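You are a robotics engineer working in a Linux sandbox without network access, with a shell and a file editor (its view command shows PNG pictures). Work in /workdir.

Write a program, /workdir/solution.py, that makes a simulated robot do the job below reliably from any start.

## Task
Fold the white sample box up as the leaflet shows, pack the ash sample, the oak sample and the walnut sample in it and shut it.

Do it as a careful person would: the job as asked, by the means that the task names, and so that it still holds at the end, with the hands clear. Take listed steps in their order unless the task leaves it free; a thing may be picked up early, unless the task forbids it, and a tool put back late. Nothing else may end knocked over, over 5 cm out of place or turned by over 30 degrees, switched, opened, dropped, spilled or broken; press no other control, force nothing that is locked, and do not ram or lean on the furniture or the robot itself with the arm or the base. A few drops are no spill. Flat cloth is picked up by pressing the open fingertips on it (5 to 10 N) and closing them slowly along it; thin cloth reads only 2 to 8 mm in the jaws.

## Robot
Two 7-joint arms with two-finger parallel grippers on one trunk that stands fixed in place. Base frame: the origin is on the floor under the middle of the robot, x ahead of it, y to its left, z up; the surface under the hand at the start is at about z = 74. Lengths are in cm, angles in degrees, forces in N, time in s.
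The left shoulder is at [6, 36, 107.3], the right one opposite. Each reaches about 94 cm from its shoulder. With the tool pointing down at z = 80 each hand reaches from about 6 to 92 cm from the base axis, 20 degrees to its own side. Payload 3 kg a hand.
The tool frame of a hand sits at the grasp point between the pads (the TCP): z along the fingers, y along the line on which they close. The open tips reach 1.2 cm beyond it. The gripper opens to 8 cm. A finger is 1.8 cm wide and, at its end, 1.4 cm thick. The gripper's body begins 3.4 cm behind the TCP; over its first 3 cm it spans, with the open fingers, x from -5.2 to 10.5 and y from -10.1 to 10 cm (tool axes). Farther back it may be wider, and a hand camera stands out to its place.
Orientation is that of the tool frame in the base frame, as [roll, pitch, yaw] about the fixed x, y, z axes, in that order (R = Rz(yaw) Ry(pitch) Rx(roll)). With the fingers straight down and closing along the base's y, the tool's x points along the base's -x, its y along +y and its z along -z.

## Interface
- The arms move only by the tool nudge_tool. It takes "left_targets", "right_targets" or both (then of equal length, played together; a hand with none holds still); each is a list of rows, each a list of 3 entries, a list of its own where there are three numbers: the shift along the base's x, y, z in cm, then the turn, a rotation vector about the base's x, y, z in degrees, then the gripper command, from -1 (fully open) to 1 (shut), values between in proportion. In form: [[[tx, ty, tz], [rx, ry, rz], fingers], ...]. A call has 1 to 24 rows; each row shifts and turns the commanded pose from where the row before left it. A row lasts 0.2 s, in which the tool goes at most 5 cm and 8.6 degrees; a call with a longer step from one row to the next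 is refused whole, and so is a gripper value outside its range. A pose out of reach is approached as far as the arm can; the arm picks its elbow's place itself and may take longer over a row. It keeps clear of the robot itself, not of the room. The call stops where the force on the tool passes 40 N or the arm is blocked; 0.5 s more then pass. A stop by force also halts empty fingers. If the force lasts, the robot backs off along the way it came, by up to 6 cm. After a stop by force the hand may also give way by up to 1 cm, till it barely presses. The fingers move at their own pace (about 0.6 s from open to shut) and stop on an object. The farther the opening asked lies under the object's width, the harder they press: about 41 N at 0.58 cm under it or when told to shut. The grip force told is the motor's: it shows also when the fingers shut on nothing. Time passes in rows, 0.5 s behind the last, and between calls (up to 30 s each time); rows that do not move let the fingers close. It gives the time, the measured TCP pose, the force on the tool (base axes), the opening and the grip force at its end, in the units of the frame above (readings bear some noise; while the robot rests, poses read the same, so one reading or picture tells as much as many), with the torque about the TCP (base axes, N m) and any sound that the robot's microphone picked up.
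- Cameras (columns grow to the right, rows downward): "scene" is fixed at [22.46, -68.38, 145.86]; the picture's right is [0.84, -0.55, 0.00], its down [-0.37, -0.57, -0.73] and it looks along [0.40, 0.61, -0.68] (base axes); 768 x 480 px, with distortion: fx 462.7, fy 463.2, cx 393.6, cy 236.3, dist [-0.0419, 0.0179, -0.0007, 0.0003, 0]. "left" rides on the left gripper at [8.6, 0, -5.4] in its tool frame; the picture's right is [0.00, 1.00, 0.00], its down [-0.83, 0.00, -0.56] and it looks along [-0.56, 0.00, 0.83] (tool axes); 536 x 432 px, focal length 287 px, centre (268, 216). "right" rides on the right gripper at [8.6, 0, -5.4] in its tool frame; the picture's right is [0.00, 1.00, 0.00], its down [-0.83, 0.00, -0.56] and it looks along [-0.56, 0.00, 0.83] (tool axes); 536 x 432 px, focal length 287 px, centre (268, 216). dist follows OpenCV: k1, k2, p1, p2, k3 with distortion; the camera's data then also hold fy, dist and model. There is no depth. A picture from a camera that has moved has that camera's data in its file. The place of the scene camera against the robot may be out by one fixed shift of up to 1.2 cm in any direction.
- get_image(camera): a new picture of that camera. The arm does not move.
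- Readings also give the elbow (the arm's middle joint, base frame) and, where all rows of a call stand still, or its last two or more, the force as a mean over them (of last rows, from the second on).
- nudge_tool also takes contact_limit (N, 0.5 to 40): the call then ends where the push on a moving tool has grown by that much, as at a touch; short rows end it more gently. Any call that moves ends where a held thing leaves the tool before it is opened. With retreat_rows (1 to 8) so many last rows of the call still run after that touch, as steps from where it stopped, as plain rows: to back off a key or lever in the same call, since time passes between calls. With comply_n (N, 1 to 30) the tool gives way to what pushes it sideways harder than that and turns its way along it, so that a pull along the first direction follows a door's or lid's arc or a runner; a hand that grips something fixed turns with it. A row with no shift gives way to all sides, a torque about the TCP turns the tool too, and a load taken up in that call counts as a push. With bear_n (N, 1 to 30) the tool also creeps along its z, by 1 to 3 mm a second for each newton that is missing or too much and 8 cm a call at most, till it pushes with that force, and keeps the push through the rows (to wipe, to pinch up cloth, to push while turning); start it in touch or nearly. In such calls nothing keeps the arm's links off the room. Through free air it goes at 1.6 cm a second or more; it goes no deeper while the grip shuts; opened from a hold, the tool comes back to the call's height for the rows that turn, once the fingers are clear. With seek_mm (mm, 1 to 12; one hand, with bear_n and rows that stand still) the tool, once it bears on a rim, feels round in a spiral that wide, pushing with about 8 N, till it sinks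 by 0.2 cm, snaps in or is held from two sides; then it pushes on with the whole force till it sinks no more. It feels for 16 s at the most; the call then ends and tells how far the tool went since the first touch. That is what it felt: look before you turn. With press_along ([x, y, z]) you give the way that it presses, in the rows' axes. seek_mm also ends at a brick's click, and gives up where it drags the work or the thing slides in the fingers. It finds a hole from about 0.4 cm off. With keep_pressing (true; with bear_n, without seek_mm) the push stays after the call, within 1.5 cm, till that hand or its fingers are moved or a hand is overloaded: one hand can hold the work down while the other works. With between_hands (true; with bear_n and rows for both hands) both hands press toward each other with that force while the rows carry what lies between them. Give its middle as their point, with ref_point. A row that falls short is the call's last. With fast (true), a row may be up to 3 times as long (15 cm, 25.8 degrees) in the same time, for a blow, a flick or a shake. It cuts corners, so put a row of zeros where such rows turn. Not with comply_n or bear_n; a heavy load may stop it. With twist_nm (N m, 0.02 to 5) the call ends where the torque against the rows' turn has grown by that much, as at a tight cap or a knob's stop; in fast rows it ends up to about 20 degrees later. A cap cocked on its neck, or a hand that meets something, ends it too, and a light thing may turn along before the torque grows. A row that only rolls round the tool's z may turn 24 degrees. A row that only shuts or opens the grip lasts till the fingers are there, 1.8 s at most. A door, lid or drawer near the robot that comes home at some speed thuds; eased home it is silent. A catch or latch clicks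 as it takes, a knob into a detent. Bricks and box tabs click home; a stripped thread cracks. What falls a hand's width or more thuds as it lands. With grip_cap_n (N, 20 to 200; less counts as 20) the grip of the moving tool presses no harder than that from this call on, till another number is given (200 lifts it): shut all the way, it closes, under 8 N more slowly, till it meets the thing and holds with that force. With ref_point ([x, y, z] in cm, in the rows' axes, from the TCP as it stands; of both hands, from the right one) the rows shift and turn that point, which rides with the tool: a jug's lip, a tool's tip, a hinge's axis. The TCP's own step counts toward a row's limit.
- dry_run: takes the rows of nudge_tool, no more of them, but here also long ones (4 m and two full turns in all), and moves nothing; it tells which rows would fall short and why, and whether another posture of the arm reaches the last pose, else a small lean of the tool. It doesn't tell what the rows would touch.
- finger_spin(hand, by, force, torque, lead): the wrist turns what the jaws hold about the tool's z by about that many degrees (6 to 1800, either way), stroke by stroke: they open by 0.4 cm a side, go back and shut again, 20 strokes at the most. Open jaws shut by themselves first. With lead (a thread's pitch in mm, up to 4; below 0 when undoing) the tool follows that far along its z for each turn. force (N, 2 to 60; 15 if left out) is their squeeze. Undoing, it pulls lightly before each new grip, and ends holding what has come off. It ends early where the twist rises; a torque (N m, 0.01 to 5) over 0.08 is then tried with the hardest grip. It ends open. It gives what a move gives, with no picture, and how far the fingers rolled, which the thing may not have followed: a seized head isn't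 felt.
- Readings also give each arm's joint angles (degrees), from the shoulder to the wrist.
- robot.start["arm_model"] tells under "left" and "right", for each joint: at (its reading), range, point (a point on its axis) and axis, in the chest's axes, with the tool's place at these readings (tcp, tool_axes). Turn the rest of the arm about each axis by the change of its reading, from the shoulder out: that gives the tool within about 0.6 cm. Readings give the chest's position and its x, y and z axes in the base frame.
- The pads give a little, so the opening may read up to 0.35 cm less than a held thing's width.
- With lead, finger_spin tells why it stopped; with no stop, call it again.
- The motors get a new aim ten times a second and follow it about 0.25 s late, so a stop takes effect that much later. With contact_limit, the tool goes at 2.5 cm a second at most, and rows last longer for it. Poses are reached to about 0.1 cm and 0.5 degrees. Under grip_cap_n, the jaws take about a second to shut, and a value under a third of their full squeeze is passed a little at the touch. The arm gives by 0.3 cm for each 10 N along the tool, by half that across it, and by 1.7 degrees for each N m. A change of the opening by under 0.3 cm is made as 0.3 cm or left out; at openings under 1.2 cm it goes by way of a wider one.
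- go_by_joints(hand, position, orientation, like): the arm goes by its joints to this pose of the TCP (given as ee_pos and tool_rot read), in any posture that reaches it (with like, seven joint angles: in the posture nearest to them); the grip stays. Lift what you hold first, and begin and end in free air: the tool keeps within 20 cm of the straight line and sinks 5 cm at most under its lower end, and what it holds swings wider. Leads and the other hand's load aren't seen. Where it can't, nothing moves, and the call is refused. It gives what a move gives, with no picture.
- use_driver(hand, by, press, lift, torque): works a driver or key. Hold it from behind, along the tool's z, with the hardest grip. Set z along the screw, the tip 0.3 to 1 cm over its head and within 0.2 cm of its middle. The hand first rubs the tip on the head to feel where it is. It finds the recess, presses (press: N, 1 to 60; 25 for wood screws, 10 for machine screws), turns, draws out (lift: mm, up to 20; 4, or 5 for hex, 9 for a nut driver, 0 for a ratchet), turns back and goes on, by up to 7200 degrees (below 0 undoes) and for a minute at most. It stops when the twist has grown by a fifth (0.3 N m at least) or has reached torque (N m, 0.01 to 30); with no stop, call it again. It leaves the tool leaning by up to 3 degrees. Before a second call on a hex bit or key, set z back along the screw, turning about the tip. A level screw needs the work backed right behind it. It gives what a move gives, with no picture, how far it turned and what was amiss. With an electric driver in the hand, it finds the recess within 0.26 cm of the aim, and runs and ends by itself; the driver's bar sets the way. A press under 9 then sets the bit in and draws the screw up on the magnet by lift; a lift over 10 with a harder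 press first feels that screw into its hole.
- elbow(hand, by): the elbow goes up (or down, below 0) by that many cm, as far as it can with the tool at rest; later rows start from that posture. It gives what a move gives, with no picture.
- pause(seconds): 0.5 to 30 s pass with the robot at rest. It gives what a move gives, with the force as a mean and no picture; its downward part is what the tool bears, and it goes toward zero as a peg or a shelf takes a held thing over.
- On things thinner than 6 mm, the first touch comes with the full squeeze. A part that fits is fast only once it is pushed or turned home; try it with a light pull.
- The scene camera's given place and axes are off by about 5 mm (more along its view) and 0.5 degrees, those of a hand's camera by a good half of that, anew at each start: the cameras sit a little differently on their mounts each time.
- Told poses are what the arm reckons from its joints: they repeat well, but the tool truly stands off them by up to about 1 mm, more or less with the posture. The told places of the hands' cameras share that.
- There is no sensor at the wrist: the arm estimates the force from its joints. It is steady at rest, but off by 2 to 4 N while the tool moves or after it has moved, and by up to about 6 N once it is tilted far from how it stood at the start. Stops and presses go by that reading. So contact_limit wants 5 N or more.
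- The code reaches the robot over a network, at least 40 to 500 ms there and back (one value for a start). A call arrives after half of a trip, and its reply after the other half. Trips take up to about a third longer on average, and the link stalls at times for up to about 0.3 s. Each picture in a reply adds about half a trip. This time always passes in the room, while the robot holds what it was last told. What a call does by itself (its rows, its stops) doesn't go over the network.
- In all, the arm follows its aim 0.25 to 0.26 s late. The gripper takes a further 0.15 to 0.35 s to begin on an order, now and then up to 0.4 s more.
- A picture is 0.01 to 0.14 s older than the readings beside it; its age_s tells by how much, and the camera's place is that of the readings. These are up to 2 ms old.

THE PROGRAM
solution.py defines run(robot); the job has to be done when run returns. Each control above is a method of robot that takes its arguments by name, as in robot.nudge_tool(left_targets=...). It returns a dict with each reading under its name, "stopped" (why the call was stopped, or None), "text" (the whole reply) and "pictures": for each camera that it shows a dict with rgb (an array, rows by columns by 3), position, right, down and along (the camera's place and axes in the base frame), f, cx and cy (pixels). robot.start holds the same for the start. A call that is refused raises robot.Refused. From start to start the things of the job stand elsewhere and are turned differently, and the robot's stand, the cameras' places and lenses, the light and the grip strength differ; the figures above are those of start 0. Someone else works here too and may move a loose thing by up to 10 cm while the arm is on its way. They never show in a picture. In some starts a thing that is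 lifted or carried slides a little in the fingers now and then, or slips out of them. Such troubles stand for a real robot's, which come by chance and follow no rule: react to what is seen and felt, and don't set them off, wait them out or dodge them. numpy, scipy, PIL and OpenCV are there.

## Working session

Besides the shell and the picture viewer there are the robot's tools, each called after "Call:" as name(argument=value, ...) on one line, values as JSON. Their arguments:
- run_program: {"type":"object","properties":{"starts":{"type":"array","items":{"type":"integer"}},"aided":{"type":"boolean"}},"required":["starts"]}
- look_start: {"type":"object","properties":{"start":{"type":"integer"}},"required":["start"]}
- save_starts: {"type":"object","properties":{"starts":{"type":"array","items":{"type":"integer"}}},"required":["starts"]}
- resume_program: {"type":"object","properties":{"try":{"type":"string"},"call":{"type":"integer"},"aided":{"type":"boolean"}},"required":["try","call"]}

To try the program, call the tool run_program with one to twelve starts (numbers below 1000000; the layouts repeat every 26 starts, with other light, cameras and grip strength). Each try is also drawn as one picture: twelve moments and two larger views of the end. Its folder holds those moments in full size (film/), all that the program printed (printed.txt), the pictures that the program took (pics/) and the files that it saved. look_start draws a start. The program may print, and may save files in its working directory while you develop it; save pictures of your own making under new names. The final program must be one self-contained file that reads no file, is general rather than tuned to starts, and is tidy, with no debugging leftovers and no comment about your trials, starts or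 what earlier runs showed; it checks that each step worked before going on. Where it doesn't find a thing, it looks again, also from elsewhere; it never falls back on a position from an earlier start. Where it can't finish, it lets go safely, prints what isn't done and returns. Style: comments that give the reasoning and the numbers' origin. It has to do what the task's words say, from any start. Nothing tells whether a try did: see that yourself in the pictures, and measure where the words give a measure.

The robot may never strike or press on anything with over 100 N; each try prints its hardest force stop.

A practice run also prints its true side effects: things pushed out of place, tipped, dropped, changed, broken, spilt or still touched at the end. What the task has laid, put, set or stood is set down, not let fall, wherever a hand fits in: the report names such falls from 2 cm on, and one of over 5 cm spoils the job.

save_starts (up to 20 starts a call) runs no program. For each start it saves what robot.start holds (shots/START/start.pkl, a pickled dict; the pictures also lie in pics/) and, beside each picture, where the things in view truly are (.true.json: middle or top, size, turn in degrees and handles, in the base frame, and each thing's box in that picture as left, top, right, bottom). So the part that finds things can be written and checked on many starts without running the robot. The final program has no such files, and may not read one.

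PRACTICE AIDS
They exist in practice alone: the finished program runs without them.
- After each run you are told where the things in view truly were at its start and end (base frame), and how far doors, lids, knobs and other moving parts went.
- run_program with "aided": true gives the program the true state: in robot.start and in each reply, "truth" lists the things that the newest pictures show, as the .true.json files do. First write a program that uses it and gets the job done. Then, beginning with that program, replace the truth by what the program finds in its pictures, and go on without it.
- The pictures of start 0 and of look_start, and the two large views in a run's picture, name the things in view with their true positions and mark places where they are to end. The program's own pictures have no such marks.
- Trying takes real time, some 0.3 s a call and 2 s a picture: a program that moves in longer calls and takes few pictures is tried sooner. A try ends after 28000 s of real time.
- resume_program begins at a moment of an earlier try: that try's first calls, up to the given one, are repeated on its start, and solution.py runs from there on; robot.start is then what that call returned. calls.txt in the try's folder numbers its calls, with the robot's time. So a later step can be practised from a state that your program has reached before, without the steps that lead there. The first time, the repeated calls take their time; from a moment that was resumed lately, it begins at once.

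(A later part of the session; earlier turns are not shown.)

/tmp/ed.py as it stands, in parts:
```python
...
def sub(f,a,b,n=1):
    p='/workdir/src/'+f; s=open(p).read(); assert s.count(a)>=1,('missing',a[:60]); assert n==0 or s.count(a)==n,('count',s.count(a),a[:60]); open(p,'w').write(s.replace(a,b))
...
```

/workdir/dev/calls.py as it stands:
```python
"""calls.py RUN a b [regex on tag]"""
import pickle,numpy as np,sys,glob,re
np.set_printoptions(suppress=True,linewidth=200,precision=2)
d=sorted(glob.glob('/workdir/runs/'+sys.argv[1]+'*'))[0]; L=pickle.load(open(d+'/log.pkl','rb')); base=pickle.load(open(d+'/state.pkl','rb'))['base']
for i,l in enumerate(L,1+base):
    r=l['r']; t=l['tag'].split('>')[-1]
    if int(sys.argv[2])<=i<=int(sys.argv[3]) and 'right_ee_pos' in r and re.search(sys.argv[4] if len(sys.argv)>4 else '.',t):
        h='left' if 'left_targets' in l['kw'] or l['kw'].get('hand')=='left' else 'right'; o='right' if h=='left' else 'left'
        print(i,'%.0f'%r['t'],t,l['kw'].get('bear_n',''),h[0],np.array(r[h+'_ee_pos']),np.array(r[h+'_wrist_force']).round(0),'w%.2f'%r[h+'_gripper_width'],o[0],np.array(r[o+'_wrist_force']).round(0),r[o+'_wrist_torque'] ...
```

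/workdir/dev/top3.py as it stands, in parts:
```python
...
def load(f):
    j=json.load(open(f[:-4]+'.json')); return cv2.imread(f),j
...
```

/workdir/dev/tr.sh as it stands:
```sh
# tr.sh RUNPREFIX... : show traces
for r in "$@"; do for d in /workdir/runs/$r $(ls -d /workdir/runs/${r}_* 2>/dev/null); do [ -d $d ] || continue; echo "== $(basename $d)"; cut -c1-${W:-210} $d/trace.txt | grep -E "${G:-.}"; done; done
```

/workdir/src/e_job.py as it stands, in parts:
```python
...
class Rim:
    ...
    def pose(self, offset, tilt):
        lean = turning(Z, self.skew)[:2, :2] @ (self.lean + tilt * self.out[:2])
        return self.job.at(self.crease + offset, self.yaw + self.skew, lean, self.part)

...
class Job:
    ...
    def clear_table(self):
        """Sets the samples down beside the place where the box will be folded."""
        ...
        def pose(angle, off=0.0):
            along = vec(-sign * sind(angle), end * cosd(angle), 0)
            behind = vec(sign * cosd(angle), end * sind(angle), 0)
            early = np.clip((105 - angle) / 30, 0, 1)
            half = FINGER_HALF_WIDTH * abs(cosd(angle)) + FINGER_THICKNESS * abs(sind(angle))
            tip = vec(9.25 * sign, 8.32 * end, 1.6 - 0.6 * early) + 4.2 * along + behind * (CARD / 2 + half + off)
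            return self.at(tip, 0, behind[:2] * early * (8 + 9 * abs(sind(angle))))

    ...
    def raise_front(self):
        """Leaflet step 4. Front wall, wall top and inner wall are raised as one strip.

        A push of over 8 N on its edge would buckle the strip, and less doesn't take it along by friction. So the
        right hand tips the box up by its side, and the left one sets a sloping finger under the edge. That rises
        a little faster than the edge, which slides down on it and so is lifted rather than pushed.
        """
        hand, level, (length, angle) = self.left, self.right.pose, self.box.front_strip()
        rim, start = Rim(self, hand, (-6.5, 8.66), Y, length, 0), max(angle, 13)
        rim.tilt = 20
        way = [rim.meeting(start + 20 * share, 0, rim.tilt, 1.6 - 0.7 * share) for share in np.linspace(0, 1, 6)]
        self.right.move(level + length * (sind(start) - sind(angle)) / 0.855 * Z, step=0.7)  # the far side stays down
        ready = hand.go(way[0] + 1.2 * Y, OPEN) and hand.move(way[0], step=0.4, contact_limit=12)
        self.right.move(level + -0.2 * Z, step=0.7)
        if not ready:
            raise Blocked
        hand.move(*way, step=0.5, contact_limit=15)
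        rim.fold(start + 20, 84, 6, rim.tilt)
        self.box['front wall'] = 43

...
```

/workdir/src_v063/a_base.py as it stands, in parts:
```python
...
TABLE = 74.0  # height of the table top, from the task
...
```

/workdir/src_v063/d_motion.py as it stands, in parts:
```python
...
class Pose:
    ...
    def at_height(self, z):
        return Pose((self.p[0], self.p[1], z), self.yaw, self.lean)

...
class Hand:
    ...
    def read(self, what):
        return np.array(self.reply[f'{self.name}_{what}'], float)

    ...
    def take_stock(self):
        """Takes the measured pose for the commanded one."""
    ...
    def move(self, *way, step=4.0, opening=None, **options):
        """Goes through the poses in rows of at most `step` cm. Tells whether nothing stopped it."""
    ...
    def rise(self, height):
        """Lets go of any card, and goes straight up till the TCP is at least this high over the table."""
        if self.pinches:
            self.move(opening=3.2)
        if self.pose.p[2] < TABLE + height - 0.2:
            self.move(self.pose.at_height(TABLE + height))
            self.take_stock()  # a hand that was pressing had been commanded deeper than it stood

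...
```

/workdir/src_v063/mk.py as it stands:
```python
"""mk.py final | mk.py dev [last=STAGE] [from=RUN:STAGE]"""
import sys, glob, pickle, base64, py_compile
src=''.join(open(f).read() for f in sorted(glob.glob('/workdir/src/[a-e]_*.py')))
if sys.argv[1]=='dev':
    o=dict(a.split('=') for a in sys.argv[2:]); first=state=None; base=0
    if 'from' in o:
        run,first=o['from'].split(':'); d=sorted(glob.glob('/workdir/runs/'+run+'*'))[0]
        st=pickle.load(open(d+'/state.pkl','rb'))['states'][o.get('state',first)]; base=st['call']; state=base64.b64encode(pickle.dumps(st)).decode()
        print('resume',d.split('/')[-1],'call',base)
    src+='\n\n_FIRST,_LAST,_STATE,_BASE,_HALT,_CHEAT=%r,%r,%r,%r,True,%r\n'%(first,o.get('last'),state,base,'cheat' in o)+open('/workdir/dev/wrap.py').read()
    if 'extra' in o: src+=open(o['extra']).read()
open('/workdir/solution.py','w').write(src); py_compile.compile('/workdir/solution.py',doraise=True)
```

```bash
cd /workdir && python3 dev/movers.py 053 054 055 056 057 058 064 066 2>&1 | cut -c1-170 | tail -50
```

```text
053_start0 180 fold_sides>fold>look:940 ('far side',) [-1.9  0.2 -4. ]
053_start1 341 fold_front>fold>look>look:940 ('front wall', 'inner wall') [0.  3.2 0.2]
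053_start1 382 fold_front>fold>look>look:940 ('front wall', 'inner wall') [ 0.  -1.8 -0.1]
053_start1 63 -> 81 walnut sample [67.6 25.5 74.8 90. ] [65.5 25.9 74.8 68. ]
053_start1 389 -> 411 oak sample [56.1 23.1 74.8  0. ] [56.2 21.2 74.8  0. ]
053_start3 433 fold_lid_rims>fold>look:940 ('flap',) [-0.   1.8  0.4]
054_start4 161 fold_sides>fold>look:957 ('near side',) [2.7 1.1 9.3]
054_start5 241 fold_sides>fold>look:957 ('near side',) [1.6 0.5 6. ]
055_start10 74 place_blank>overlook:968 () [ 5.7 -1.   6.6]
055_start9 111 place_blank>overlook:968 () [-1.2 -1.   9.2]
056_start14 590 -> 624 ash sample [ 62.8  -5.   75.1 -90. ] [ 62.8  -3.9  75.1 -89. ]
056_start14 590 -> 624 oak sample [50.8 -4.7 75.1 90. ] [50.8 -3.7 75.1 90. ]
056_start14 590 -> 624 walnut sample [ 56.7  -4.8  75.1 -90. ] [ 56.7  -3.8  75.1 -90. ]
057_start17 604 -> 638 ash sample [66.8 -3.7 75.1 90. ] [66.8 -2.9 75.1 90. ]
057_start17 604 -> 638 oak sample [ 55.   -3.8  75.1 -90. ] [ 55.   -2.9  75.1 -90. ]
057_start17 604 -> 638 walnut sample [60.9 -3.6 75.1 90. ] [60.9 -2.7 75.1 90. ]
057_start19 105 place_blank>overlook:968 () [2.9 8.6 7.9]
058_start21 586 -> 620 ash sample [67.8 -3.6 75.1 89. ] [67.9 -2.8 75.1 89. ]
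058_start21 586 -> 620 oak sample [ 55.9  -3.2  75.1 -91. ] [ 56.   -2.4  75.1 -91. ]
058_start25 604 -> 638 ash sample [61.6 -6.1 75.1 88. ] [61.7 -5.3 75.1 88. ]
058_start25 604 -> 638 oak sample [ 49.8  -5.4  75.1 -92. ] [ 49.9  -4.6  75.1 -92. ]
058_start25 604 -> 638 walnut sample [ 55.7  -5.8  75.1 -92. ] [ 55.8  -5.   75.1 -92. ]
066_start35 101 place_blank>overlook:990 () [-1.6 -1.5  9.8]
066_start35 437 fold_lid_rims>fold>look:982 ('flap',) [ 0.3  2.7 -0.4]
```

```bash
cd /workdir && python3 - <<'E'
exec(open('dev/ed.py').read())
sub('d_motion.py','''        if self.pose.p[2] < TABLE + height - 0.2:
            self.move(self.pose.at_height(TABLE + height))
            self.take_stock()  # a hand that was pressing had been commanded deeper than it stood''','''        for _ in range(2):  # a call ends early where something slips out of either hand
            if self.pose.p[2] < TABLE + height - 0.2:
                self.move(self.pose.at_height(TABLE + height))
                self.take_stock()  # a hand that was pressing had been commanded deeper than it stood''')
sub('e_job.py','''        if not ready:
            raise Blocked
        hand.move(*way, step=0.5, contact_limit=15)''','''        if not ready:
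            return self.clear_table()  # the samples lie close by, and one may have been moved closer still
        hand.move(*way, step=0.5, contact_limit=15)''')
E
python3 src/mk.py dev
```

```text
(no output)
```

Call:
run_program(starts=[36,37,38,39,40,41,42,43], aided=false)

```text
start 36: the program ran to its end; ended at 1354 s after 738 calls; force stops 1, the hardest at 40 N; side effects: none; picture: runs/067_start36/film.png
truly, at the start (base frame, cm): white sample box middle [52.4, -2.3, 74.1], turned 164.0 degrees; ash sample middle [82.0, 19.6, 74.8], turned 18.0 degrees; white sample box inside top [52.3, -2.4, 74.3], turned 164.0 degrees; oak sample middle [59.0, 27.0, 74.8], turned -86.0 degrees; walnut sample middle [70.6, 22.2, 74.8], turned -104.0 degrees; white sample box back wall middle [49.3, -12.9, 74.1], turned to -0.0 degrees (shut 90.0, open 0.0); white sample box left back ear middle [60.4, -16.1, 74.1], turned to 0.0 degrees (shut 90.0, open 0.0); white sample box lid middle [46.3, -23.1, 74.1], turned to -0.0 degrees (shut 90.0, open 0.0); white sample box left side middle [63.5, -5.5, 74.1], turned to 0.0 degrees (shut 90.0, open 0.0); white sample box left lid wing middle [56.4, -26.4, 74.1], turned to 0.0 degrees (shut 90.0, open 0.0); white sample box right back ear middle [38.2, -9.7, 74.1], turned to 0.0 degrees (shut 90.0, open 0.0); white sample box right side middle [41.2, 1.0, 74.1], turned to -0.0 degrees (shut 90.0, open 0.0); white sample box right lid wing middle [36.1, -20.5, 74.1], turned to 0.0 degrees (shut 90.0, open 0.0); white sample box front wall middle [55.5, 8.4, 74.1], turned to -0.0 degrees (shut 90.0, open 0.0); white sample box lid flap middle [43.5, -32.9, 74.1], turned to 0.0 degrees (shut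 90.0, open 0.0); white sample box left front ear middle [66.7, 5.3, 74.1], turned to -0.0 degrees (shut 90.0, open 0.0)
truly, at the end (base frame, cm): white sample box back wall middle [57.7, -11.9, 76.6], turned to 87.6 degrees (shut 90.0, open 0.0); white sample box wall top middle [57.9, 5.2, 79.1], turned to 88.9 degrees (shut 90.0, open 0.0); white sample box lid middle [57.8, -3.9, 78.7], turned to 94.5 degrees (shut 90.0, open 0.0); white sample box front wall middle [57.9, 5.5, 76.6], turned to 89.4 degrees (shut 90.0, open 0.0); white sample box right lid wing middle [49.1, -3.5, 76.8], turned to 91.2 degrees (shut 90.0, open 0.0); white sample box inner wall middle [57.9, 4.8, 76.7], turned to 90.3 degrees (shut 90.0, open 0.0); white sample box right side middle [48.7, -3.0, 76.6], turned to 90.6 degrees (shut 90.0, open 0.0); white sample box left lid wing middle [66.5, -3.8, 76.8], turned to 90.0 degrees (shut 90.0, open 0.0); white sample box left side middle [67.0, -3.3, 76.6], turned to 89.6 degrees (shut 90.0, open 0.0)
truly, parts that move: white sample box back wall turns from 90 (shut) to 0 (open) degrees: -0 at the start, -1.9 to 90.5 on the way, 87.6 at the end; white sample box left back ear turns from 90 (shut) to 0 (open) degrees: 0 at the start, -9.5 to 148.2 on the way, 89.4 at the end; white sample box lid turns from 90 (shut) to 0 (open) degrees: -0 at the start, -0.5 to 94.5 on the way, 94.5 at the end; white sample box left side turns from 90 (shut) to 0 (open) degrees: 0 at the start, 0 to 140.5 on the way, 89.6 at the end; white sample box left lid wing turns from 90 (shut) to 0 (open) degrees: 0 at the start, 0 to 151.5 on the way, 90 at the end; white sample box right back ear turns from 90 (shut) to 0 (open) degrees: 0 at the start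, -7.4 to 150.3 on the way, 89.5 at the end; white sample box right side turns from 90 (shut) to 0 (open) degrees: -0 at the start, -0 to 139.6 on the way, 90.6 at the end; white sample box right lid wing turns from 90 (shut) to 0 (open) degrees: 0 at the start, 0 to 153.1 on the way, 91.2 at the end
The box is folded, packed and shut.

start 37: the program ran to its end; ended at 1400 s after 787 calls; force stops 0; side effects: none; picture: runs/067_start37/film.png
truly, at the start (base frame, cm): white sample box middle [64.1, -5.2, 74.1], turned -167.0 degrees; ash sample middle [46.1, 19.8, 74.8], turned 158.0 degrees; white sample box inside top [64.1, -5.3, 74.3], turned -167.0 degrees; oak sample middle [61.7, 24.8, 74.8], turned -165.0 degrees; walnut sample middle [71.5, 21.6, 74.8], turned 89.0 degrees; white sample box back wall middle [66.5, -16.0, 74.1], turned to -0.0 degrees (shut 90.0, open 0.0); white sample box right back ear middle [55.2, -18.5, 74.1], turned to 0.0 degrees (shut 90.0, open 0.0); white sample box left back ear middle [77.8, -13.4, 74.1], turned to 0.0 degrees (shut 90.0, open 0.0); white sample box lid middle [68.8, -26.4, 74.1], turned to 0.0 degrees (shut 90.0, open 0.0); white sample box right side middle [52.7, -7.7, 74.1], turned to 0.0 degrees (shut 90.0, open 0.0); white sample box left side middle [75.4, -2.6, 74.1], turned to 0.0 degrees (shut 90.0, open 0.0); white sample box right lid wing middle [58.6, -29.0, 74.1], turned to 0.0 degrees (shut 90.0, open 0.0); white sample box left lid wing middle [79.3, -24.3, 74.1], turned to 0.0 degrees (shut 90.0, open 0.0); leaflet middle [93.2, -11.0, 87.3], turned -88.0 degrees; white sample box front wall middle [61.6, 5.7, 74.1], turned to -0.0 degrees (shut 90.0, open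 0.0); white sample box wall top middle [61.0, 8.4, 74.1], turned to -0.0 degrees (shut 90.0, open 0.0)
truly, at the end (base frame, cm): white sample box back wall middle [57.8, -10.4, 76.6], turned to 87.5 degrees (shut 90.0, open 0.0); white sample box wall top middle [57.1, 6.7, 79.1], turned to 88.0 degrees (shut 90.0, open 0.0); white sample box front wall middle [57.1, 7.1, 76.6], turned to 89.4 degrees (shut 90.0, open 0.0); white sample box inner wall middle [57.1, 6.4, 76.7], turned to 91.2 degrees (shut 90.0, open 0.0); white sample box right lid wing middle [48.7, -2.4, 76.9], turned to 87.9 degrees (shut 90.0, open 0.0); white sample box lid middle [57.5, -2.3, 78.8], turned to 94.4 degrees (shut 90.0, open 0.0); white sample box right side middle [48.3, -2.0, 76.6], turned to 90.1 degrees (shut 90.0, open 0.0); white sample box left lid wing middle [66.2, -1.7, 76.9], turned to 89.5 degrees (shut 90.0, open 0.0)
truly, parts that move: white sample box back wall turns from 90 (shut) to 0 (open) degrees: -0 at the start, -1.8 to 90.5 on the way, 87.5 at the end; white sample box right back ear turns from 90 (shut) to 0 (open) degrees: 0 at the start, -9.4 to 149.3 on the way, 89.4 at the end; white sample box left back ear turns from 90 (shut) to 0 (open) degrees: 0 at the start, -6.6 to 149.6 on the way, 89.4 at the end; white sample box lid turns from 90 (shut) to 0 (open) degrees: 0 at the start, -0.5 to 94.4 on the way, 94.4 at the end; white sample box right side turns from 90 (shut) to 0 (open) degrees: 0 at the start, 0 to 140.5 on the way, 90.1 at the end; white sample box left side turns from 90 (shut) to 0 (open) degrees: 0 at the start, 0 to 138.9 on the way, 89.6 at the end; white sample box right lid wing turns from 90 (shut) to 0 (open) degrees: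 0 at the start, 0 to 148.1 on the way, 87.9 at the end; white sample box left lid wing turns from 90 (shut) to 0 (open) degrees: 0 at the start, -0.1 to 151.8 on the way, 89.5 at the end
The box is folded, packed and shut.

start 38: the program ran to its end; ended at 1304 s after 666 calls; force stops 0; side effects: none; picture: runs/067_start38/film.png
truly, at the start (base frame, cm): white sample box middle [70.9, -8.8, 74.1], turned -172.0 degrees; ash sample middle [63.4, 22.0, 74.8], turned -89.0 degrees; white sample box inside top [70.9, -9.0, 74.3], turned -172.0 degrees; oak sample middle [72.1, 20.5, 74.8], turned -65.0 degrees; walnut sample middle [83.9, 24.3, 74.8], turned -153.0 degrees; white sample box right side middle [59.3, -10.3, 74.1], turned to 0.0 degrees (shut 90.0, open 0.0); white sample box right back ear middle [60.8, -21.3, 74.1], turned to 0.0 degrees (shut 90.0, open 0.0); white sample box right front ear middle [57.9, 0.8, 74.1], turned to -0.0 degrees (shut 90.0, open 0.0); white sample box back wall middle [72.3, -19.8, 74.1], turned to -0.0 degrees (shut 90.0, open 0.0); white sample box front wall middle [69.4, 2.2, 74.1], turned to -0.0 degrees (shut 90.0, open 0.0); white sample box right lid wing middle [63.2, -32.0, 74.1], turned to 0.0 degrees (shut 90.0, open 0.0); white sample box wall top middle [69.0, 5.0, 74.1], turned to -0.0 degrees (shut 90.0, open 0.0); white sample box inner wall middle [68.7, 7.7, 74.1], turned to -0.0 degrees (shut 90.0, open 0.0); white sample box lid middle [73.7, -30.3, 74.1], turned to 0.0 degrees (shut 90.0, open 0.0); white sample box left side middle [82.4, -7.3, 74.1], turned to 0.0 degrees (shut 90.0, open 0.0); white sample box left back ear middle [83.8, -18.2, 74.1], turned to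 0.0 degrees (shut 90.0, open 0.0)
truly, at the end (base frame, cm): white sample box wall top middle [65.8, 9.5, 79.1], turned to 88.5 degrees (shut 90.0, open 0.0); white sample box front wall middle [65.8, 9.8, 76.6], turned to 89.4 degrees (shut 90.0, open 0.0); white sample box inner wall middle [65.8, 9.1, 76.7], turned to 90.7 degrees (shut 90.0, open 0.0); white sample box back wall middle [66.3, -7.7, 76.6], turned to 87.5 degrees (shut 90.0, open 0.0); white sample box right side middle [56.9, 0.8, 76.6], turned to 89.6 degrees (shut 90.0, open 0.0); white sample box right lid wing middle [57.3, 0.4, 76.8], turned to 90.0 degrees (shut 90.0, open 0.0); white sample box lid middle [66.0, 0.4, 78.8], turned to 94.5 degrees (shut 90.0, open 0.0)
truly, parts that move: white sample box right side turns from 90 (shut) to 0 (open) degrees: 0 at the start, 0 to 139 on the way, 89.6 at the end; white sample box right back ear turns from 90 (shut) to 0 (open) degrees: 0 at the start, -6.7 to 146.9 on the way, 89.4 at the end; white sample box right front ear turns from 90 (shut) to 0 (open) degrees: -0 at the start, -6.5 to 148.6 on the way, 89.6 at the end; white sample box back wall turns from 90 (shut) to 0 (open) degrees: -0 at the start, -2 to 90.5 on the way, 87.5 at the end; white sample box front wall turns from 90 (shut) to 0 (open) degrees: -0 at the start, -0 to 90.6 on the way, 89.4 at the end; white sample box right lid wing turns from 90 (shut) to 0 (open) degrees: 0 at the start, 0 to 152.9 on the way, 90 at the end; white sample box wall top turns from 90 (shut) to 0 (open) degrees: -0 at the start, -0.3 to 89.5 on the way, 88.5 at the end; white sample box inner wall turns from 90 (shut) to 0 (open) degrees: -0 at the start, -0 to 114.1 on the way, 90.7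 at the end
The box is folded, packed and shut.

start 39: the program ran to its end; ended at 1366 s after 715 calls; force stops 0; side effects: none; picture: runs/067_start39/film.png
truly, at the start (base frame, cm): white sample box middle [68.7, -22.4, 74.1], turned 175.0 degrees; ash sample middle [59.7, 19.5, 74.8], turned -28.0 degrees; white sample box inside top [68.7, -22.5, 74.3], turned 175.0 degrees; oak sample middle [49.5, 5.2, 74.8], turned 2.0 degrees; walnut sample middle [81.6, 16.2, 74.8], turned 167.0 degrees; white sample box right side middle [57.1, -21.3, 74.1], turned to 0.0 degrees (shut 90.0, open 0.0); white sample box back wall middle [67.7, -33.5, 74.1], turned to -0.0 degrees (shut 90.0, open 0.0); white sample box right back ear middle [56.1, -32.3, 74.1], turned to 0.0 degrees (shut 90.0, open 0.0); white sample box front wall middle [69.7, -11.3, 74.1], turned to -0.0 degrees (shut 90.0, open 0.0); white sample box right front ear middle [58.2, -10.1, 74.1], turned to -0.0 degrees (shut 90.0, open 0.0); white sample box left side middle [80.3, -23.4, 74.1], turned to 0.0 degrees (shut 90.0, open 0.0); white sample box wall top middle [70.0, -8.5, 74.1], turned to -0.0 degrees (shut 90.0, open 0.0); white sample box left back ear middle [79.2, -34.5, 74.1], turned to 0.0 degrees (shut 90.0, open 0.0); white sample box inner wall middle [70.2, -5.8, 74.1], turned to -0.0 degrees (shut 90.0, open 0.0); white sample box lid middle [66.7, -44.0, 74.1], turned to 0.0 degrees (shut 90.0, open 0.0); white sample box left front ear middle [81.3, -12.2, 74.1], turned to -0.0 degrees (shut 90.0, open 0.0)
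truly, at the end (base frame, cm): white sample box back wall middle [55.7, -12.6, 76.6], turned to 87.5 degrees (shut 90.0, open 0.0); white sample box wall top middle [55.4, 4.5, 79.1], turned to 86.5 degrees (shut 90.0, open 0.0); white sample box lid middle [55.5, -4.5, 78.8], turned to 94.5 degrees (shut 90.0, open 0.0); white sample box right lid wing middle [46.8, -4.4, 76.9], turned to 89.6 degrees (shut 90.0, open 0.0); white sample box front wall middle [55.3, 4.9, 76.6], turned to 89.4 degrees (shut 90.0, open 0.0); white sample box right side middle [46.3, -4.0, 76.6], turned to 89.9 degrees (shut 90.0, open 0.0); white sample box inner wall middle [55.4, 4.1, 76.7], turned to 92.7 degrees (shut 90.0, open 0.0); white sample box left lid wing middle [64.2, -4.1, 76.9], turned to 89.6 degrees (shut 90.0, open 0.0); white sample box left side middle [64.7, -3.7, 76.6], turned to 89.6 degrees (shut 90.0, open 0.0)
truly, parts that move: white sample box right side turns from 90 (shut) to 0 (open) degrees: 0 at the start, -0.5 to 139.3 on the way, 89.9 at the end; white sample box back wall turns from 90 (shut) to 0 (open) degrees: -0 at the start, -2.1 to 90.5 on the way, 87.5 at the end; white sample box right back ear turns from 90 (shut) to 0 (open) degrees: 0 at the start, -6.9 to 147.2 on the way, 89.4 at the end; white sample box front wall turns from 90 (shut) to 0 (open) degrees: -0 at the start, -1.3 to 90.6 on the way, 89.4 at the end; white sample box right front ear turns from 90 (shut) to 0 (open) degrees: -0 at the start, -6.7 to 151.7 on the way, 89.6 at the end; white sample box left side turns from 90 (shut) to 0 (open) degrees: 0 at the start, -0.1 to 139.2 on the way, 89.6 at the end; white sample box wall top turns from 90 (shut) to 0 (open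) degrees: -0 at the start, -1.6 to 89.2 on the way, 86.5 at the end; white sample box left back ear turns from 90 (shut) to 0 (open) degrees: 0 at the start, -6.8 to 147.9 on the way, 89.4 at the end
The box is folded, packed and shut.

start 40: the program ran to its end; ended at 1291 s after 652 calls; force stops 1, the hardest at 40 N; side effects: none; picture: runs/067_start40/film.png
truly, at the start (base frame, cm): white sample box middle [61.2, -22.4, 74.1], turned 160.0 degrees; ash sample middle [62.7, 10.7, 74.8], turned -89.0 degrees; white sample box inside top [61.1, -22.5, 74.3], turned 160.0 degrees; oak sample middle [47.7, 3.3, 74.8], turned 76.0 degrees; walnut sample middle [77.9, 3.8, 74.8], turned -88.0 degrees; white sample box right back ear middle [46.5, -28.8, 74.1], turned to 0.0 degrees (shut 90.0, open 0.0); white sample box back wall middle [57.3, -32.8, 74.1], turned to -0.0 degrees (shut 90.0, open 0.0); white sample box right side middle [50.3, -18.4, 74.1], turned to 0.0 degrees (shut 90.0, open 0.0); white sample box right lid wing middle [43.6, -39.4, 74.1], turned to 0.0 degrees (shut 90.0, open 0.0); white sample box lid middle [53.7, -42.8, 74.1], turned to 0.0 degrees (shut 90.0, open 0.0); white sample box left back ear middle [68.2, -36.8, 74.1], turned to 0.0 degrees (shut 90.0, open 0.0); white sample box right front ear middle [54.2, -7.8, 74.1], turned to -0.0 degrees (shut 90.0, open 0.0); white sample box front wall middle [65.0, -11.9, 74.1], turned to -0.0 degrees (shut 90.0, open 0.0); white sample box left side middle [72.1, -26.4, 74.1], turned to 0.0 degrees (shut 90.0, open 0.0); white sample box left lid wing middle [63.5, -46.7, 74.1], turned to 0.0 degrees (shut 90.0, open 0.0); white sample box lid flap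 middle [50.2, -52.3, 74.1], turned to 0.0 degrees (shut 90.0, open 0.0)
truly, at the end (base frame, cm): white sample box back wall middle [55.8, -12.4, 76.6], turned to 87.6 degrees (shut 90.0, open 0.0); white sample box wall top middle [55.5, 4.8, 79.1], turned to 88.0 degrees (shut 90.0, open 0.0); white sample box lid middle [55.7, -4.3, 78.8], turned to 94.0 degrees (shut 90.0, open 0.0); white sample box right lid wing middle [47.0, -4.2, 76.9], turned to 91.1 degrees (shut 90.0, open 0.0); white sample box front wall middle [55.5, 5.1, 76.6], turned to 89.4 degrees (shut 90.0, open 0.0); white sample box right side middle [46.5, -3.8, 76.6], turned to 90.2 degrees (shut 90.0, open 0.0); white sample box inner wall middle [55.5, 4.4, 76.7], turned to 91.2 degrees (shut 90.0, open 0.0); white sample box lid flap middle [55.5, 3.9, 76.6], turned to 85.7 degrees (shut 90.0, open 0.0); white sample box left lid wing middle [64.4, -3.8, 76.9], turned to 89.8 degrees (shut 90.0, open 0.0); white sample box left side middle [64.8, -3.4, 76.6], turned to 89.5 degrees (shut 90.0, open 0.0)
truly, parts that move: white sample box right back ear turns from 90 (shut) to 0 (open) degrees: 0 at the start, -7.4 to 148.7 on the way, 89.5 at the end; white sample box back wall turns from 90 (shut) to 0 (open) degrees: -0 at the start, -1.9 to 90.5 on the way, 87.6 at the end; white sample box right side turns from 90 (shut) to 0 (open) degrees: 0 at the start, 0 to 139.5 on the way, 90.2 at the end; white sample box right lid wing turns from 90 (shut) to 0 (open) degrees: 0 at the start, 0 to 152.8 on the way, 91.1 at the end; white sample box lid turns from 90 (shut) to 0 (open) degrees: 0 at the start, -0.5 to 94 on the way, 94 at the end; white sample box left back ear turns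 from 90 (shut) to 0 (open) degrees: 0 at the start, -8.3 to 148.3 on the way, 89.4 at the end; white sample box right front ear turns from 90 (shut) to 0 (open) degrees: -0 at the start, -7.1 to 150.4 on the way, 89.6 at the end; white sample box front wall turns from 90 (shut) to 0 (open) degrees: -0 at the start, -0 to 90.6 on the way, 89.4 at the end
The box is folded, packed and shut.

start 41: the program ran to its end; ended at 1313 s after 656 calls; force stops 1, the hardest at 40 N; side effects: none; picture: runs/067_start41/film.png
truly, at the start (base frame, cm): white sample box middle [67.1, -4.6, 74.1], turned -173.0 degrees; ash sample middle [63.9, 26.2, 74.8], turned -95.0 degrees; white sample box inside top [67.1, -4.8, 74.3], turned -173.0 degrees; oak sample middle [75.8, 23.5, 74.8], turned 16.0 degrees; walnut sample middle [89.9, 9.2, 74.8], turned 140.0 degrees; white sample box right back ear middle [57.0, -17.1, 74.1], turned to 0.0 degrees (shut 90.0, open 0.0); white sample box right side middle [55.5, -6.1, 74.1], turned to 0.0 degrees (shut 90.0, open 0.0); white sample box back wall middle [68.5, -15.6, 74.1], turned to -0.0 degrees (shut 90.0, open 0.0); white sample box right lid wing middle [59.4, -27.8, 74.1], turned to 0.0 degrees (shut 90.0, open 0.0); white sample box right front ear middle [54.1, 5.1, 74.1], turned to -0.0 degrees (shut 90.0, open 0.0); white sample box lid middle [69.8, -26.2, 74.1], turned to 0.0 degrees (shut 90.0, open 0.0); white sample box inner wall middle [65.0, 11.9, 74.1], turned to 0.0 degrees (shut 90.0, open 0.0); white sample box front wall middle [65.7, 6.4, 74.1], turned to -0.0 degrees (shut 90.0, open 0.0); white sample box wall top middle [65.3, 9.2, 74.1], turned to -0.0 degrees (shut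 90.0, open 0.0); white sample box left back ear middle [80.0, -14.1, 74.1], turned to 0.0 degrees (shut 90.0, open 0.0); white sample box left side middle [78.6, -3.1, 74.1], turned to 0.0 degrees (shut 90.0, open 0.0)
truly, at the end (base frame, cm): white sample box back wall middle [61.2, -11.3, 76.6], turned to 87.5 degrees (shut 90.0, open 0.0); white sample box wall top middle [61.2, 5.8, 79.1], turned to 88.7 degrees (shut 90.0, open 0.0); white sample box front wall middle [61.2, 6.2, 76.6], turned to 89.4 degrees (shut 90.0, open 0.0); white sample box right lid wing middle [52.4, -3.0, 76.9], turned to 88.6 degrees (shut 90.0, open 0.0); white sample box inner wall middle [61.2, 5.4, 76.7], turned to 90.4 degrees (shut 90.0, open 0.0); white sample box right side middle [52.0, -2.5, 76.6], turned to 89.5 degrees (shut 90.0, open 0.0); white sample box lid middle [61.2, -3.2, 78.8], turned to 94.2 degrees (shut 90.0, open 0.0); white sample box lid flap middle [61.2, 5.0, 76.6], turned to 85.5 degrees (shut 90.0, open 0.0)
truly, parts that move: white sample box right back ear turns from 90 (shut) to 0 (open) degrees: 0 at the start, -8.3 to 148.7 on the way, 89.4 at the end; white sample box right side turns from 90 (shut) to 0 (open) degrees: 0 at the start, -0.4 to 140 on the way, 89.5 at the end; white sample box back wall turns from 90 (shut) to 0 (open) degrees: -0 at the start, -2 to 90.5 on the way, 87.5 at the end; white sample box right lid wing turns from 90 (shut) to 0 (open) degrees: 0 at the start, 0 to 149.8 on the way, 88.6 at the end; white sample box right front ear turns from 90 (shut) to 0 (open) degrees: -0 at the start, -8.1 to 149.9 on the way, 89.6 at the end; white sample box lid turns from 90 (shut) to 0 (open) degrees: 0 at the start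, -0.5 to 94.2 on the way, 94.2 at the end; white sample box inner wall turns from 90 (shut) to 0 (open) degrees: 0 at the start, 0 to 108.6 on the way, 90.4 at the end; white sample box front wall turns from 90 (shut) to 0 (open) degrees: -0 at the start, -0 to 90.5 on the way, 89.4 at the end
The box is folded, packed and shut.

start 42: the program ran to its end; ended at 1343 s after 650 calls; force stops 0; side effects: none; picture: runs/067_start42/film.png
truly, at the start (base frame, cm): white sample box middle [62.7, -13.7, 74.1], turned 168.0 degrees; ash sample middle [56.4, 14.8, 74.8], turned 132.0 degrees; white sample box inside top [62.7, -13.9, 74.3], turned 168.0 degrees; oak sample middle [74.1, 15.2, 74.8], turned -23.0 degrees; walnut sample middle [75.0, 28.7, 74.8], turned 157.0 degrees; white sample box right side middle [51.4, -11.3, 74.1], turned to 0.0 degrees (shut 90.0, open 0.0); white sample box right back ear middle [49.1, -22.2, 74.1], turned to 0.0 degrees (shut 90.0, open 0.0); white sample box back wall middle [60.4, -24.6, 74.1], turned to -0.0 degrees (shut 90.0, open 0.0); white sample box right front ear middle [53.7, -0.3, 74.1], turned to -0.0 degrees (shut 90.0, open 0.0); white sample box right lid wing middle [47.8, -33.1, 74.1], turned to 0.0 degrees (shut 90.0, open 0.0); white sample box front wall middle [65.0, -2.8, 74.1], turned to -0.0 degrees (shut 90.0, open 0.0); white sample box lid middle [58.2, -35.0, 74.1], turned to 0.0 degrees (shut 90.0, open 0.0); white sample box wall top middle [65.6, -0.1, 74.1], turned to -0.0 degrees (shut 90.0, open 0.0); white sample box left side middle [74.1, -16.1, 74.1], turned to 0.0 degrees (shut 90.0, open 0.0); white sample box left back ear middle [71.8, -27.0, 74.1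], turned to 0.0 degrees (shut 90.0, open 0.0); white sample box inner wall middle [66.2, 2.6, 74.1], turned to -0.0 degrees (shut 90.0, open 0.0)
truly, at the end (base frame, cm): white sample box back wall middle [61.3, -11.2, 76.6], turned to 87.5 degrees (shut 90.0, open 0.0); white sample box wall top middle [61.0, 5.9, 79.1], turned to 89.1 degrees (shut 90.0, open 0.0); white sample box front wall middle [61.0, 6.3, 76.6], turned to 89.4 degrees (shut 90.0, open 0.0); white sample box right lid wing middle [52.5, -3.0, 76.8], turned to 89.9 degrees (shut 90.0, open 0.0); white sample box inner wall middle [61.0, 5.5, 76.6], turned to 90.0 degrees (shut 90.0, open 0.0); white sample box right side middle [52.0, -2.6, 76.6], turned to 89.6 degrees (shut 90.0, open 0.0); white sample box lid middle [61.2, -3.1, 78.7], turned to 94.6 degrees (shut 90.0, open 0.0)
truly, parts that move: white sample box right side turns from 90 (shut) to 0 (open) degrees: 0 at the start, 0 to 140.5 on the way, 89.6 at the end; white sample box right back ear turns from 90 (shut) to 0 (open) degrees: 0 at the start, -9.4 to 146.5 on the way, 89.4 at the end; white sample box back wall turns from 90 (shut) to 0 (open) degrees: -0 at the start, -2.4 to 90.5 on the way, 87.5 at the end; white sample box right front ear turns from 90 (shut) to 0 (open) degrees: -0 at the start, -9.1 to 148.4 on the way, 89.6 at the end; white sample box right lid wing turns from 90 (shut) to 0 (open) degrees: 0 at the start, 0 to 154.6 on the way, 89.9 at the end; white sample box front wall turns from 90 (shut) to 0 (open) degrees: -0 at the start, -0 to 90.6 on the way, 89.4 at the end; white sample box lid turns from 90 (shut) to 0 (open) degrees: 0 at the start, -0.5 to 94.6 on the way, 94.6 at the end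; white sample box wall top turns from 90 (shut) to 0 (open) degrees: -0 at the start, -0.2 to 94.2 on the way, 89.1 at the end
The box is folded, packed and shut.

start 43: the program ran to its end; ended at 1240 s after 672 calls; force stops 0; side effects: none; picture: runs/067_start43/film.png
truly, at the start (base frame, cm): white sample box middle [66.1, -19.1, 74.1], turned -159.0 degrees; ash sample middle [56.6, 6.2, 74.8], turned 153.0 degrees; white sample box inside top [66.2, -19.3, 74.3], turned -159.0 degrees; oak sample middle [69.7, 9.7, 74.8], turned 0.0 degrees; walnut sample middle [87.4, 4.3, 74.8], turned 91.0 degrees; white sample box back wall middle [70.1, -29.5, 74.1], turned to -0.0 degrees (shut 90.0, open 0.0); white sample box right back ear middle [59.3, -33.6, 74.1], turned to 0.0 degrees (shut 90.0, open 0.0); white sample box right side middle [55.3, -23.3, 74.1], turned to 0.0 degrees (shut 90.0, open 0.0); white sample box lid middle [74.0, -39.4, 74.1], turned to 0.0 degrees (shut 90.0, open 0.0); white sample box right lid wing middle [64.2, -43.5, 74.1], turned to 0.0 degrees (shut 90.0, open 0.0); white sample box left back ear middle [80.9, -25.2, 74.1], turned to 0.0 degrees (shut 90.0, open 0.0); white sample box left side middle [76.9, -14.9, 74.1], turned to 0.0 degrees (shut 90.0, open 0.0); white sample box front wall middle [62.1, -8.7, 74.1], turned to -0.0 degrees (shut 90.0, open 0.0); white sample box right front ear middle [51.2, -12.8, 74.1], turned to -0.0 degrees (shut 90.0, open 0.0); white sample box left lid wing middle [84.0, -35.8, 74.1], turned to 0.0 degrees (shut 90.0, open 0.0); white sample box wall top middle [61.1, -6.1, 74.1], turned to -0.0 degrees (shut 90.0, open 0.0)
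truly, at the end (base frame, cm): white sample box back wall middle [60.5, -10.8, 76.6], turned to 87.5 degrees (shut 90.0, open 0.0); white sample box wall top middle [60.8, 6.3, 79.1], turned to 88.6 degrees (shut 90.0, open 0.0); white sample box front wall middle [60.8, 6.6, 76.6], turned to 89.4 degrees (shut 90.0, open 0.0); white sample box inner wall middle [60.8, 5.9, 76.7], turned to 90.5 degrees (shut 90.0, open 0.0); white sample box right lid wing middle [52.0, -2.3, 77.0], turned to 90.1 degrees (shut 90.0, open 0.0); white sample box lid middle [60.7, -2.8, 78.9], turned to 93.7 degrees (shut 90.0, open 0.0); white sample box right side middle [51.5, -1.9, 76.6], turned to 90.4 degrees (shut 90.0, open 0.0)
truly, parts that move: white sample box back wall turns from 90 (shut) to 0 (open) degrees: -0 at the start, -1.9 to 90.5 on the way, 87.5 at the end; white sample box right back ear turns from 90 (shut) to 0 (open) degrees: 0 at the start, -9.7 to 149.7 on the way, 89.5 at the end; white sample box right side turns from 90 (shut) to 0 (open) degrees: 0 at the start, -0.1 to 140.6 on the way, 90.4 at the end; white sample box lid turns from 90 (shut) to 0 (open) degrees: 0 at the start, -0.5 to 93.7 on the way, 93.7 at the end; white sample box right lid wing turns from 90 (shut) to 0 (open) degrees: 0 at the start, 0 to 152.3 on the way, 90.1 at the end; white sample box left back ear turns from 90 (shut) to 0 (open) degrees: 0 at the start, -6.3 to 148.1 on the way, 89.4 at the end; white sample box left side turns from 90 (shut) to 0 (open) degrees: 0 at the start, 0 to 138.7 on the way, 89.4 at the end; white sample box front wall turns from 90 (shut) to 0 (open) degrees: -0 at the start, -0 to 90.6 on the way, 89.4 at the end
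The box is folded, packed and shut.
```

```bash
cd /workdir; G='!|FAIL|REFUSED' W=170 sh dev/tr.sh 067 | grep -v 'heard: click, click'; python3 dev/movers.py 067 | cut -c1-150
python3 - <<'E'
import cv2,glob,numpy as np
# last inside view of each try, to see all three samples in the box
import pickle
ims=[]
for d in sorted(glob.glob('/workdir/runs/066_*')+glob.glob('/workdir/runs/067_*')):
    L=pickle.load(open(d+'/log.pkl','rb')); im=[l for l in L if l['call']=='get_image' and l['kw']['camera']=='left']
    files=sorted((x for x in glob.glob(d+'/pics/*left.png')),key=lambda x:int(x.split('/')[-1].split('_')[0]))[1:]
    f=[f for l,f in zip(im,files) if 'look_inside' in l['tag']][-1]
    a=cv2.resize(cv2.imread(f)[20:300,110:430],None,fx=0.75,fy=0.75,interpolation=cv2.INTER_AREA); cv2.putText(a,d[-7:],(3,14),0,.5,(0,0,255),1); ims.append(a)
while len(ims)%5: ims.append(ims[0]*0)
cv2.imwrite('/workdir/v/a.png',np.vstack([np.hstack(ims[i:i+5]) for i in range(0,len(ims),5)]))
E
```

```text
== 067_start36
[171 279s]   ! fold_sides>fold>lift>lift>break_crease>prise:846 stopped in row 3 (left hand): passed its limit at 40 N
== 067_start37
[624 1141s]   ! pack>act>bring>rise:759 stopped in row 1 (left hand): the held thing left the tool; the commanded pose is now the measured one
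== 067_start38
== 067_start39
[386 739s]   ! fold_front>roll_over:1346 stopped in row 2 (left hand): the held thing left the tool; the commanded pose is now the measured one
== 067_start40
[73 125s]   ! clear_table>move_one>bring>carry:1081 stopped in row 9 (left hand): the held thing left the tool; the commanded pose is now the measured one
[103 180s]   ! place_blank>push_blank>feel_down:743 stopped in row 7 (right hand): passed its limit at 40 N
== 067_start41
[412 844s]   ! fold_lid_rims>fold>act>lift>break_crease>touch_down>feel_down:743 stopped in row 6 (right hand): passed its limit at 40 N
== 067_start42
[49 84s]   ! clear_table>move_one>bring>carry:1081 stopped in row 6 (left hand): the held thing left the tool; the commanded pose is now the measured one
== 067_start43
[33 51s]   ! clear_table>move_one>bring>pick:1068 stopped in row 8 (left hand): changed by as much as was asked; the commanded pose now lies on the row's line, as far alo
```

View /workdir/v/a.png

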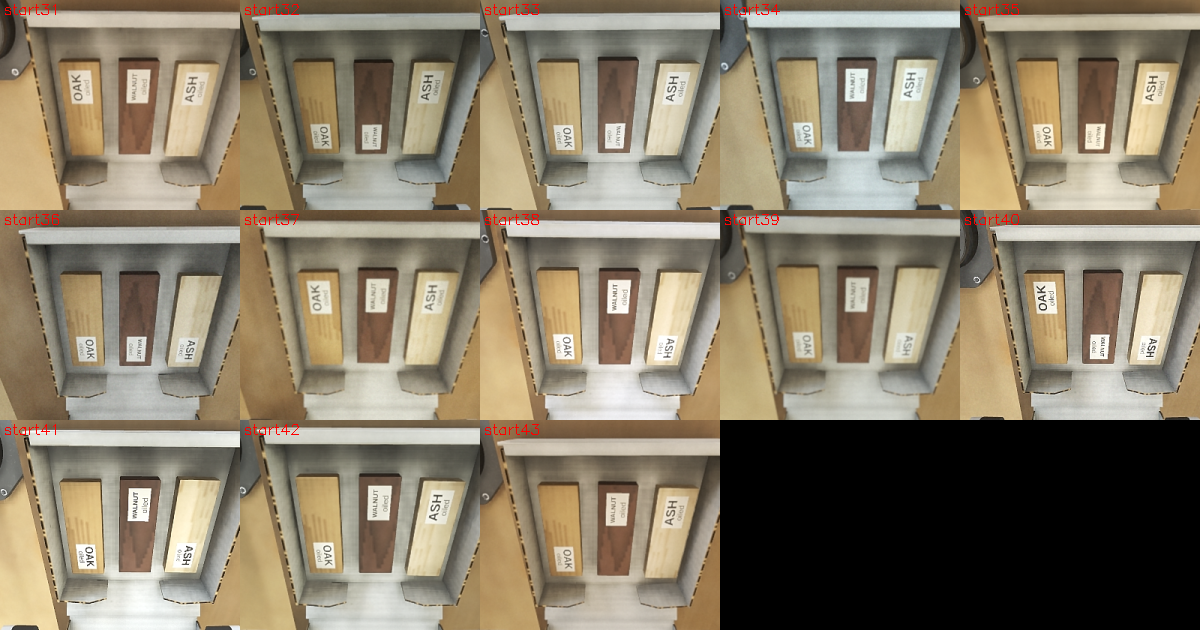

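```bash
cd /workdir && W=170 sh dev/tr.sh 067_start37 | sed -n '/## pack/,/## shut/p' | sed -n '6,16p'; python3 dev/calls.py 067_start37 618 626 | cut -c1-150; W=170 sh dev/tr.sh 067_start40 | sed -n '10,22p'; python3 dev/calls.py 067_start40 100 106 | cut -c1-150;  W=170 sh dev/tr.sh 067_start43 | sed -n '3,14p'; python3 dev/calls.py 067_start43 28 36 | cut -c1-150
```

```text
[607 1117s] samples [61.3 -3.1 92.2] fit 1.00 cpu 0.5
[609 1118s] samples [61.3 -3.1 92.3] fit 1.00 cpu 0.5
[613 1125s] samples [61.5 -3.3 92.7] fit 1.00; [61.7 24.5 14.9] fit 1.00 cpu 0.9
[616 1130s] samples [73.9 25.3 90.4] fit 1.00 cpu 1.0
[619 1134s] samples [61.8 24.4 14.8] fit 0.97 cpu 0.1
[624 1141s]   ! pack>act>bring>rise:759 stopped in row 1 (left hand): the held thing left the tool; the commanded pose is now the measured one
[631 1149s] fit ok ag 0.97 [57.6 -2.5  2.7]  cpu 0.5
[633 1150s] samples [61.3 -3.  92.3] fit 1.00 cpu 0.4
[635 1152s] samples [61.3 -3.  92.3] fit 1.00 cpu 0.5
[639 1157s] samples [61.8 24.3  8.4] fit 1.00; [61.5 -3.4 92.6] fit 1.00 cpu 1.1
[642 1162s] samples [73.9 25.3 90.6] fit 1.00 cpu 1.0
618 1134 go:783  l [61.7  24.57 87.65] [-3.  1. -0.] w5.60 r [ 2.  0. -0.] -0.05 
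620 1135 pick:1067  l [61.78 24.45 81.69] [-2.  1.  1.] w5.60 r [ 2.  0. -0.] -0.08 
621 1138 pick:1068  l [61.77 24.43 75.74] [-1.  0. -1.] w5.60 r [ 2.  0. -0.] 0.03 
622 1140 pick:1069  l [61.77 24.43 75.73] [-1.  1. -1.] w3.92 r [ 2.  0. -0.] 0.03 
623 1140 carry:1081  l [61.83 24.4  78.83] [-2.  0. -1.] w3.22 r [ 2. -0. -0.] 0.05 
624 1141 rise:759  l [61.83 24.39 79.19] [-3.  2. -1.] w0.00 r [ 2. -0. -0.] 0.05 STOP
625 1142 rise:759  l [61.82 24.36 85.01] [-2.  1. -1.] w0.00 r [ 2.  0. -0.] 0.03 
626 1143 rise:759  l [61.74 24.4  90.19] [-1.  0. -1.] w0.00 r [ 2.  0. -0.] 0.08 
[49 83s] samples [62.5 10.8 91.1] fit 1.00 cpu 0.1
[62 105s] samples [57.6 25.5 90.3] fit 1.00; [49.6 25.5 90.2] fit 0.97 cpu 1.1
[65 109s] samples [77.7  3.9 92.4] fit 1.00 cpu 1.2
[68 115s] samples [77.7  3.9 92.6] fit 1.00 cpu 0.2
[73 125s]   ! clear_table>move_one>bring>carry:1081 stopped in row 9 (left hand): the held thing left the tool; the commanded pose is now the measured one
[78 133s] samples [57.6 25.4 90.2] fit 1.00; [71.3 15.4 91.2] fit 1.00; [49.6 25.4 90.1] fit 0.95 cpu 1.1
[81 140s] samples [71.4 15.4 91.4] fit 1.00 cpu 0.1
[94 161s] samples [57.6 25.5 90.2] fit 1.00; [65.2 25.5 90. ] fit 1.00; [49.6 25.5 90. ] fit 0.97 cpu 1.0
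[96 166s] ## place_blank
[99 169s] fit ok ag 0.99 [ 61.2 -22.3 -20.3]  cpu 0.2
[103 180s]   ! place_blank>push_blank>feel_down:743 stopped in row 7 (right hand): passed its limit at 40 N
[111 196s] fit ok ag 1.00 [63.1 -8.4 -8. ]  cpu 0.2
[122 222s] fit ok ag 1.00 [54.8 -8.3  1.5]  cpu 0.2
100 172 swing:770  r [ 51.87 -62.9   87.05] [ 1. -0. -2.] w7.99 l [0. 2. 1.] -0.05 
101 174 go:783  r [ 51.93 -58.86  84.92] [-3. -1.  0.] w1.35 l [-0.  2.  1.] -0.05 
102 178 go:785  r [ 51.87 -58.85  76.13] [1. 2. 0.] w1.35 l [-0.  1.  1.] 0.06 
103 180 feel_down:743  r [ 51.91 -58.83  75.26] [-2.  1. -1.] w1.35 l [-0.  1.  1.] 0.05 STOP
104 181 push_blank:1212  r [ 51.9  -58.85  75.27] [-2.  1. -1.] w1.35 l [-0.  1.  2.] 0.05 
105 187 push_blank:1213  r [ 60.33 -49.11  75.3 ] [-1.  0. -2.] w1.35 l [-0.  1.  2.] 0.08 
106 189 push_blank:1213  r [ 63.24 -45.01  75.32] [-1. -1.  0.] w1.32 l [-0.  1.  2.] 0.14 
[20 25s] box [ 66.  -19.1  20.8] None edge 49.1 obstacles 1183 [ 94.5 -39.8] [99.3  5.4]
[20 25s] ## clear_table
[25 39s] samples [ 56.7   6.2 153.3] fit 1.00; [69.8  9.8 -0.1] fit 0.92 cpu 1.3
[28 43s] samples [87.4  4.3 91.3] fit 1.00; [69.9  9.9 -0.2] fit 1.00 cpu 1.3
[31 47s] samples [ 56.9   6.2 153.2] fit 1.00 cpu 0.2
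[33 51s]   ! clear_table>move_one>bring>pick:1068 stopped in row 8 (left hand): changed by as much as was asked; the commanded pose now lies on the row's line, as far alo
[38 57s] samples [ 55.6   9.1 153.2] fit 1.00; [69.8  9.8 -0.1] fit 0.98 cpu 1.1
[41 61s] samples [87.4  4.3 91.2] fit 1.00; [69.9  9.9 -0.2] fit 1.00 cpu 1.1
[44 65s] samples [ 55.7   9.1 153. ] fit 1.00 cpu 0.2
[56 84s] samples [55.4 27.  90.1] fit 1.00; [69.8  9.8 -0.2] fit 0.95 cpu 1.1
[59 88s] samples [87.4  4.3 91. ] fit 1.00; [69.8  9.9 -0.4] fit 1.00 cpu 1.1
[62 91s] samples [70.   9.9 -0.4] fit 1.00 cpu 0.1
29 46 swing:770  l [56.58 10.2  89.7 ] [ 0.  2. -1.] w8.01 r [ 0. -0.  0.] 0.12 
30 47 go:783  l [56.75  6.32 87.73] [-1.  1. -0.] w5.61 r [-0. -0. -0.] 0.13 
32 48 pick:1067  l [56.98  6.19 81.71] [-1.  0.  1.] w5.61 r [-1. -1. -0.] 0.13 
33 51 pick:1068  l [56.98  6.18 76.91] [1. 0. 0.] w5.61 r [-1. -1. -0.] 0.12 STOP
34 52 rise:759  l [57.02  6.36 84.97] [-0.  0. -0.] w5.61 r [-1. -0. -2.] 0.18 
35 54 rise:759  l [ 57.04   6.33 103.06] [-0. -1. -1.] w5.61 r [-1. -0. -2.] 0.21 
36 56 swing:770  l [ 56.62  25.93 104.99] [ 0. -0. -2.] w5.61 r [-1. -1. -1.] 0.25 
```

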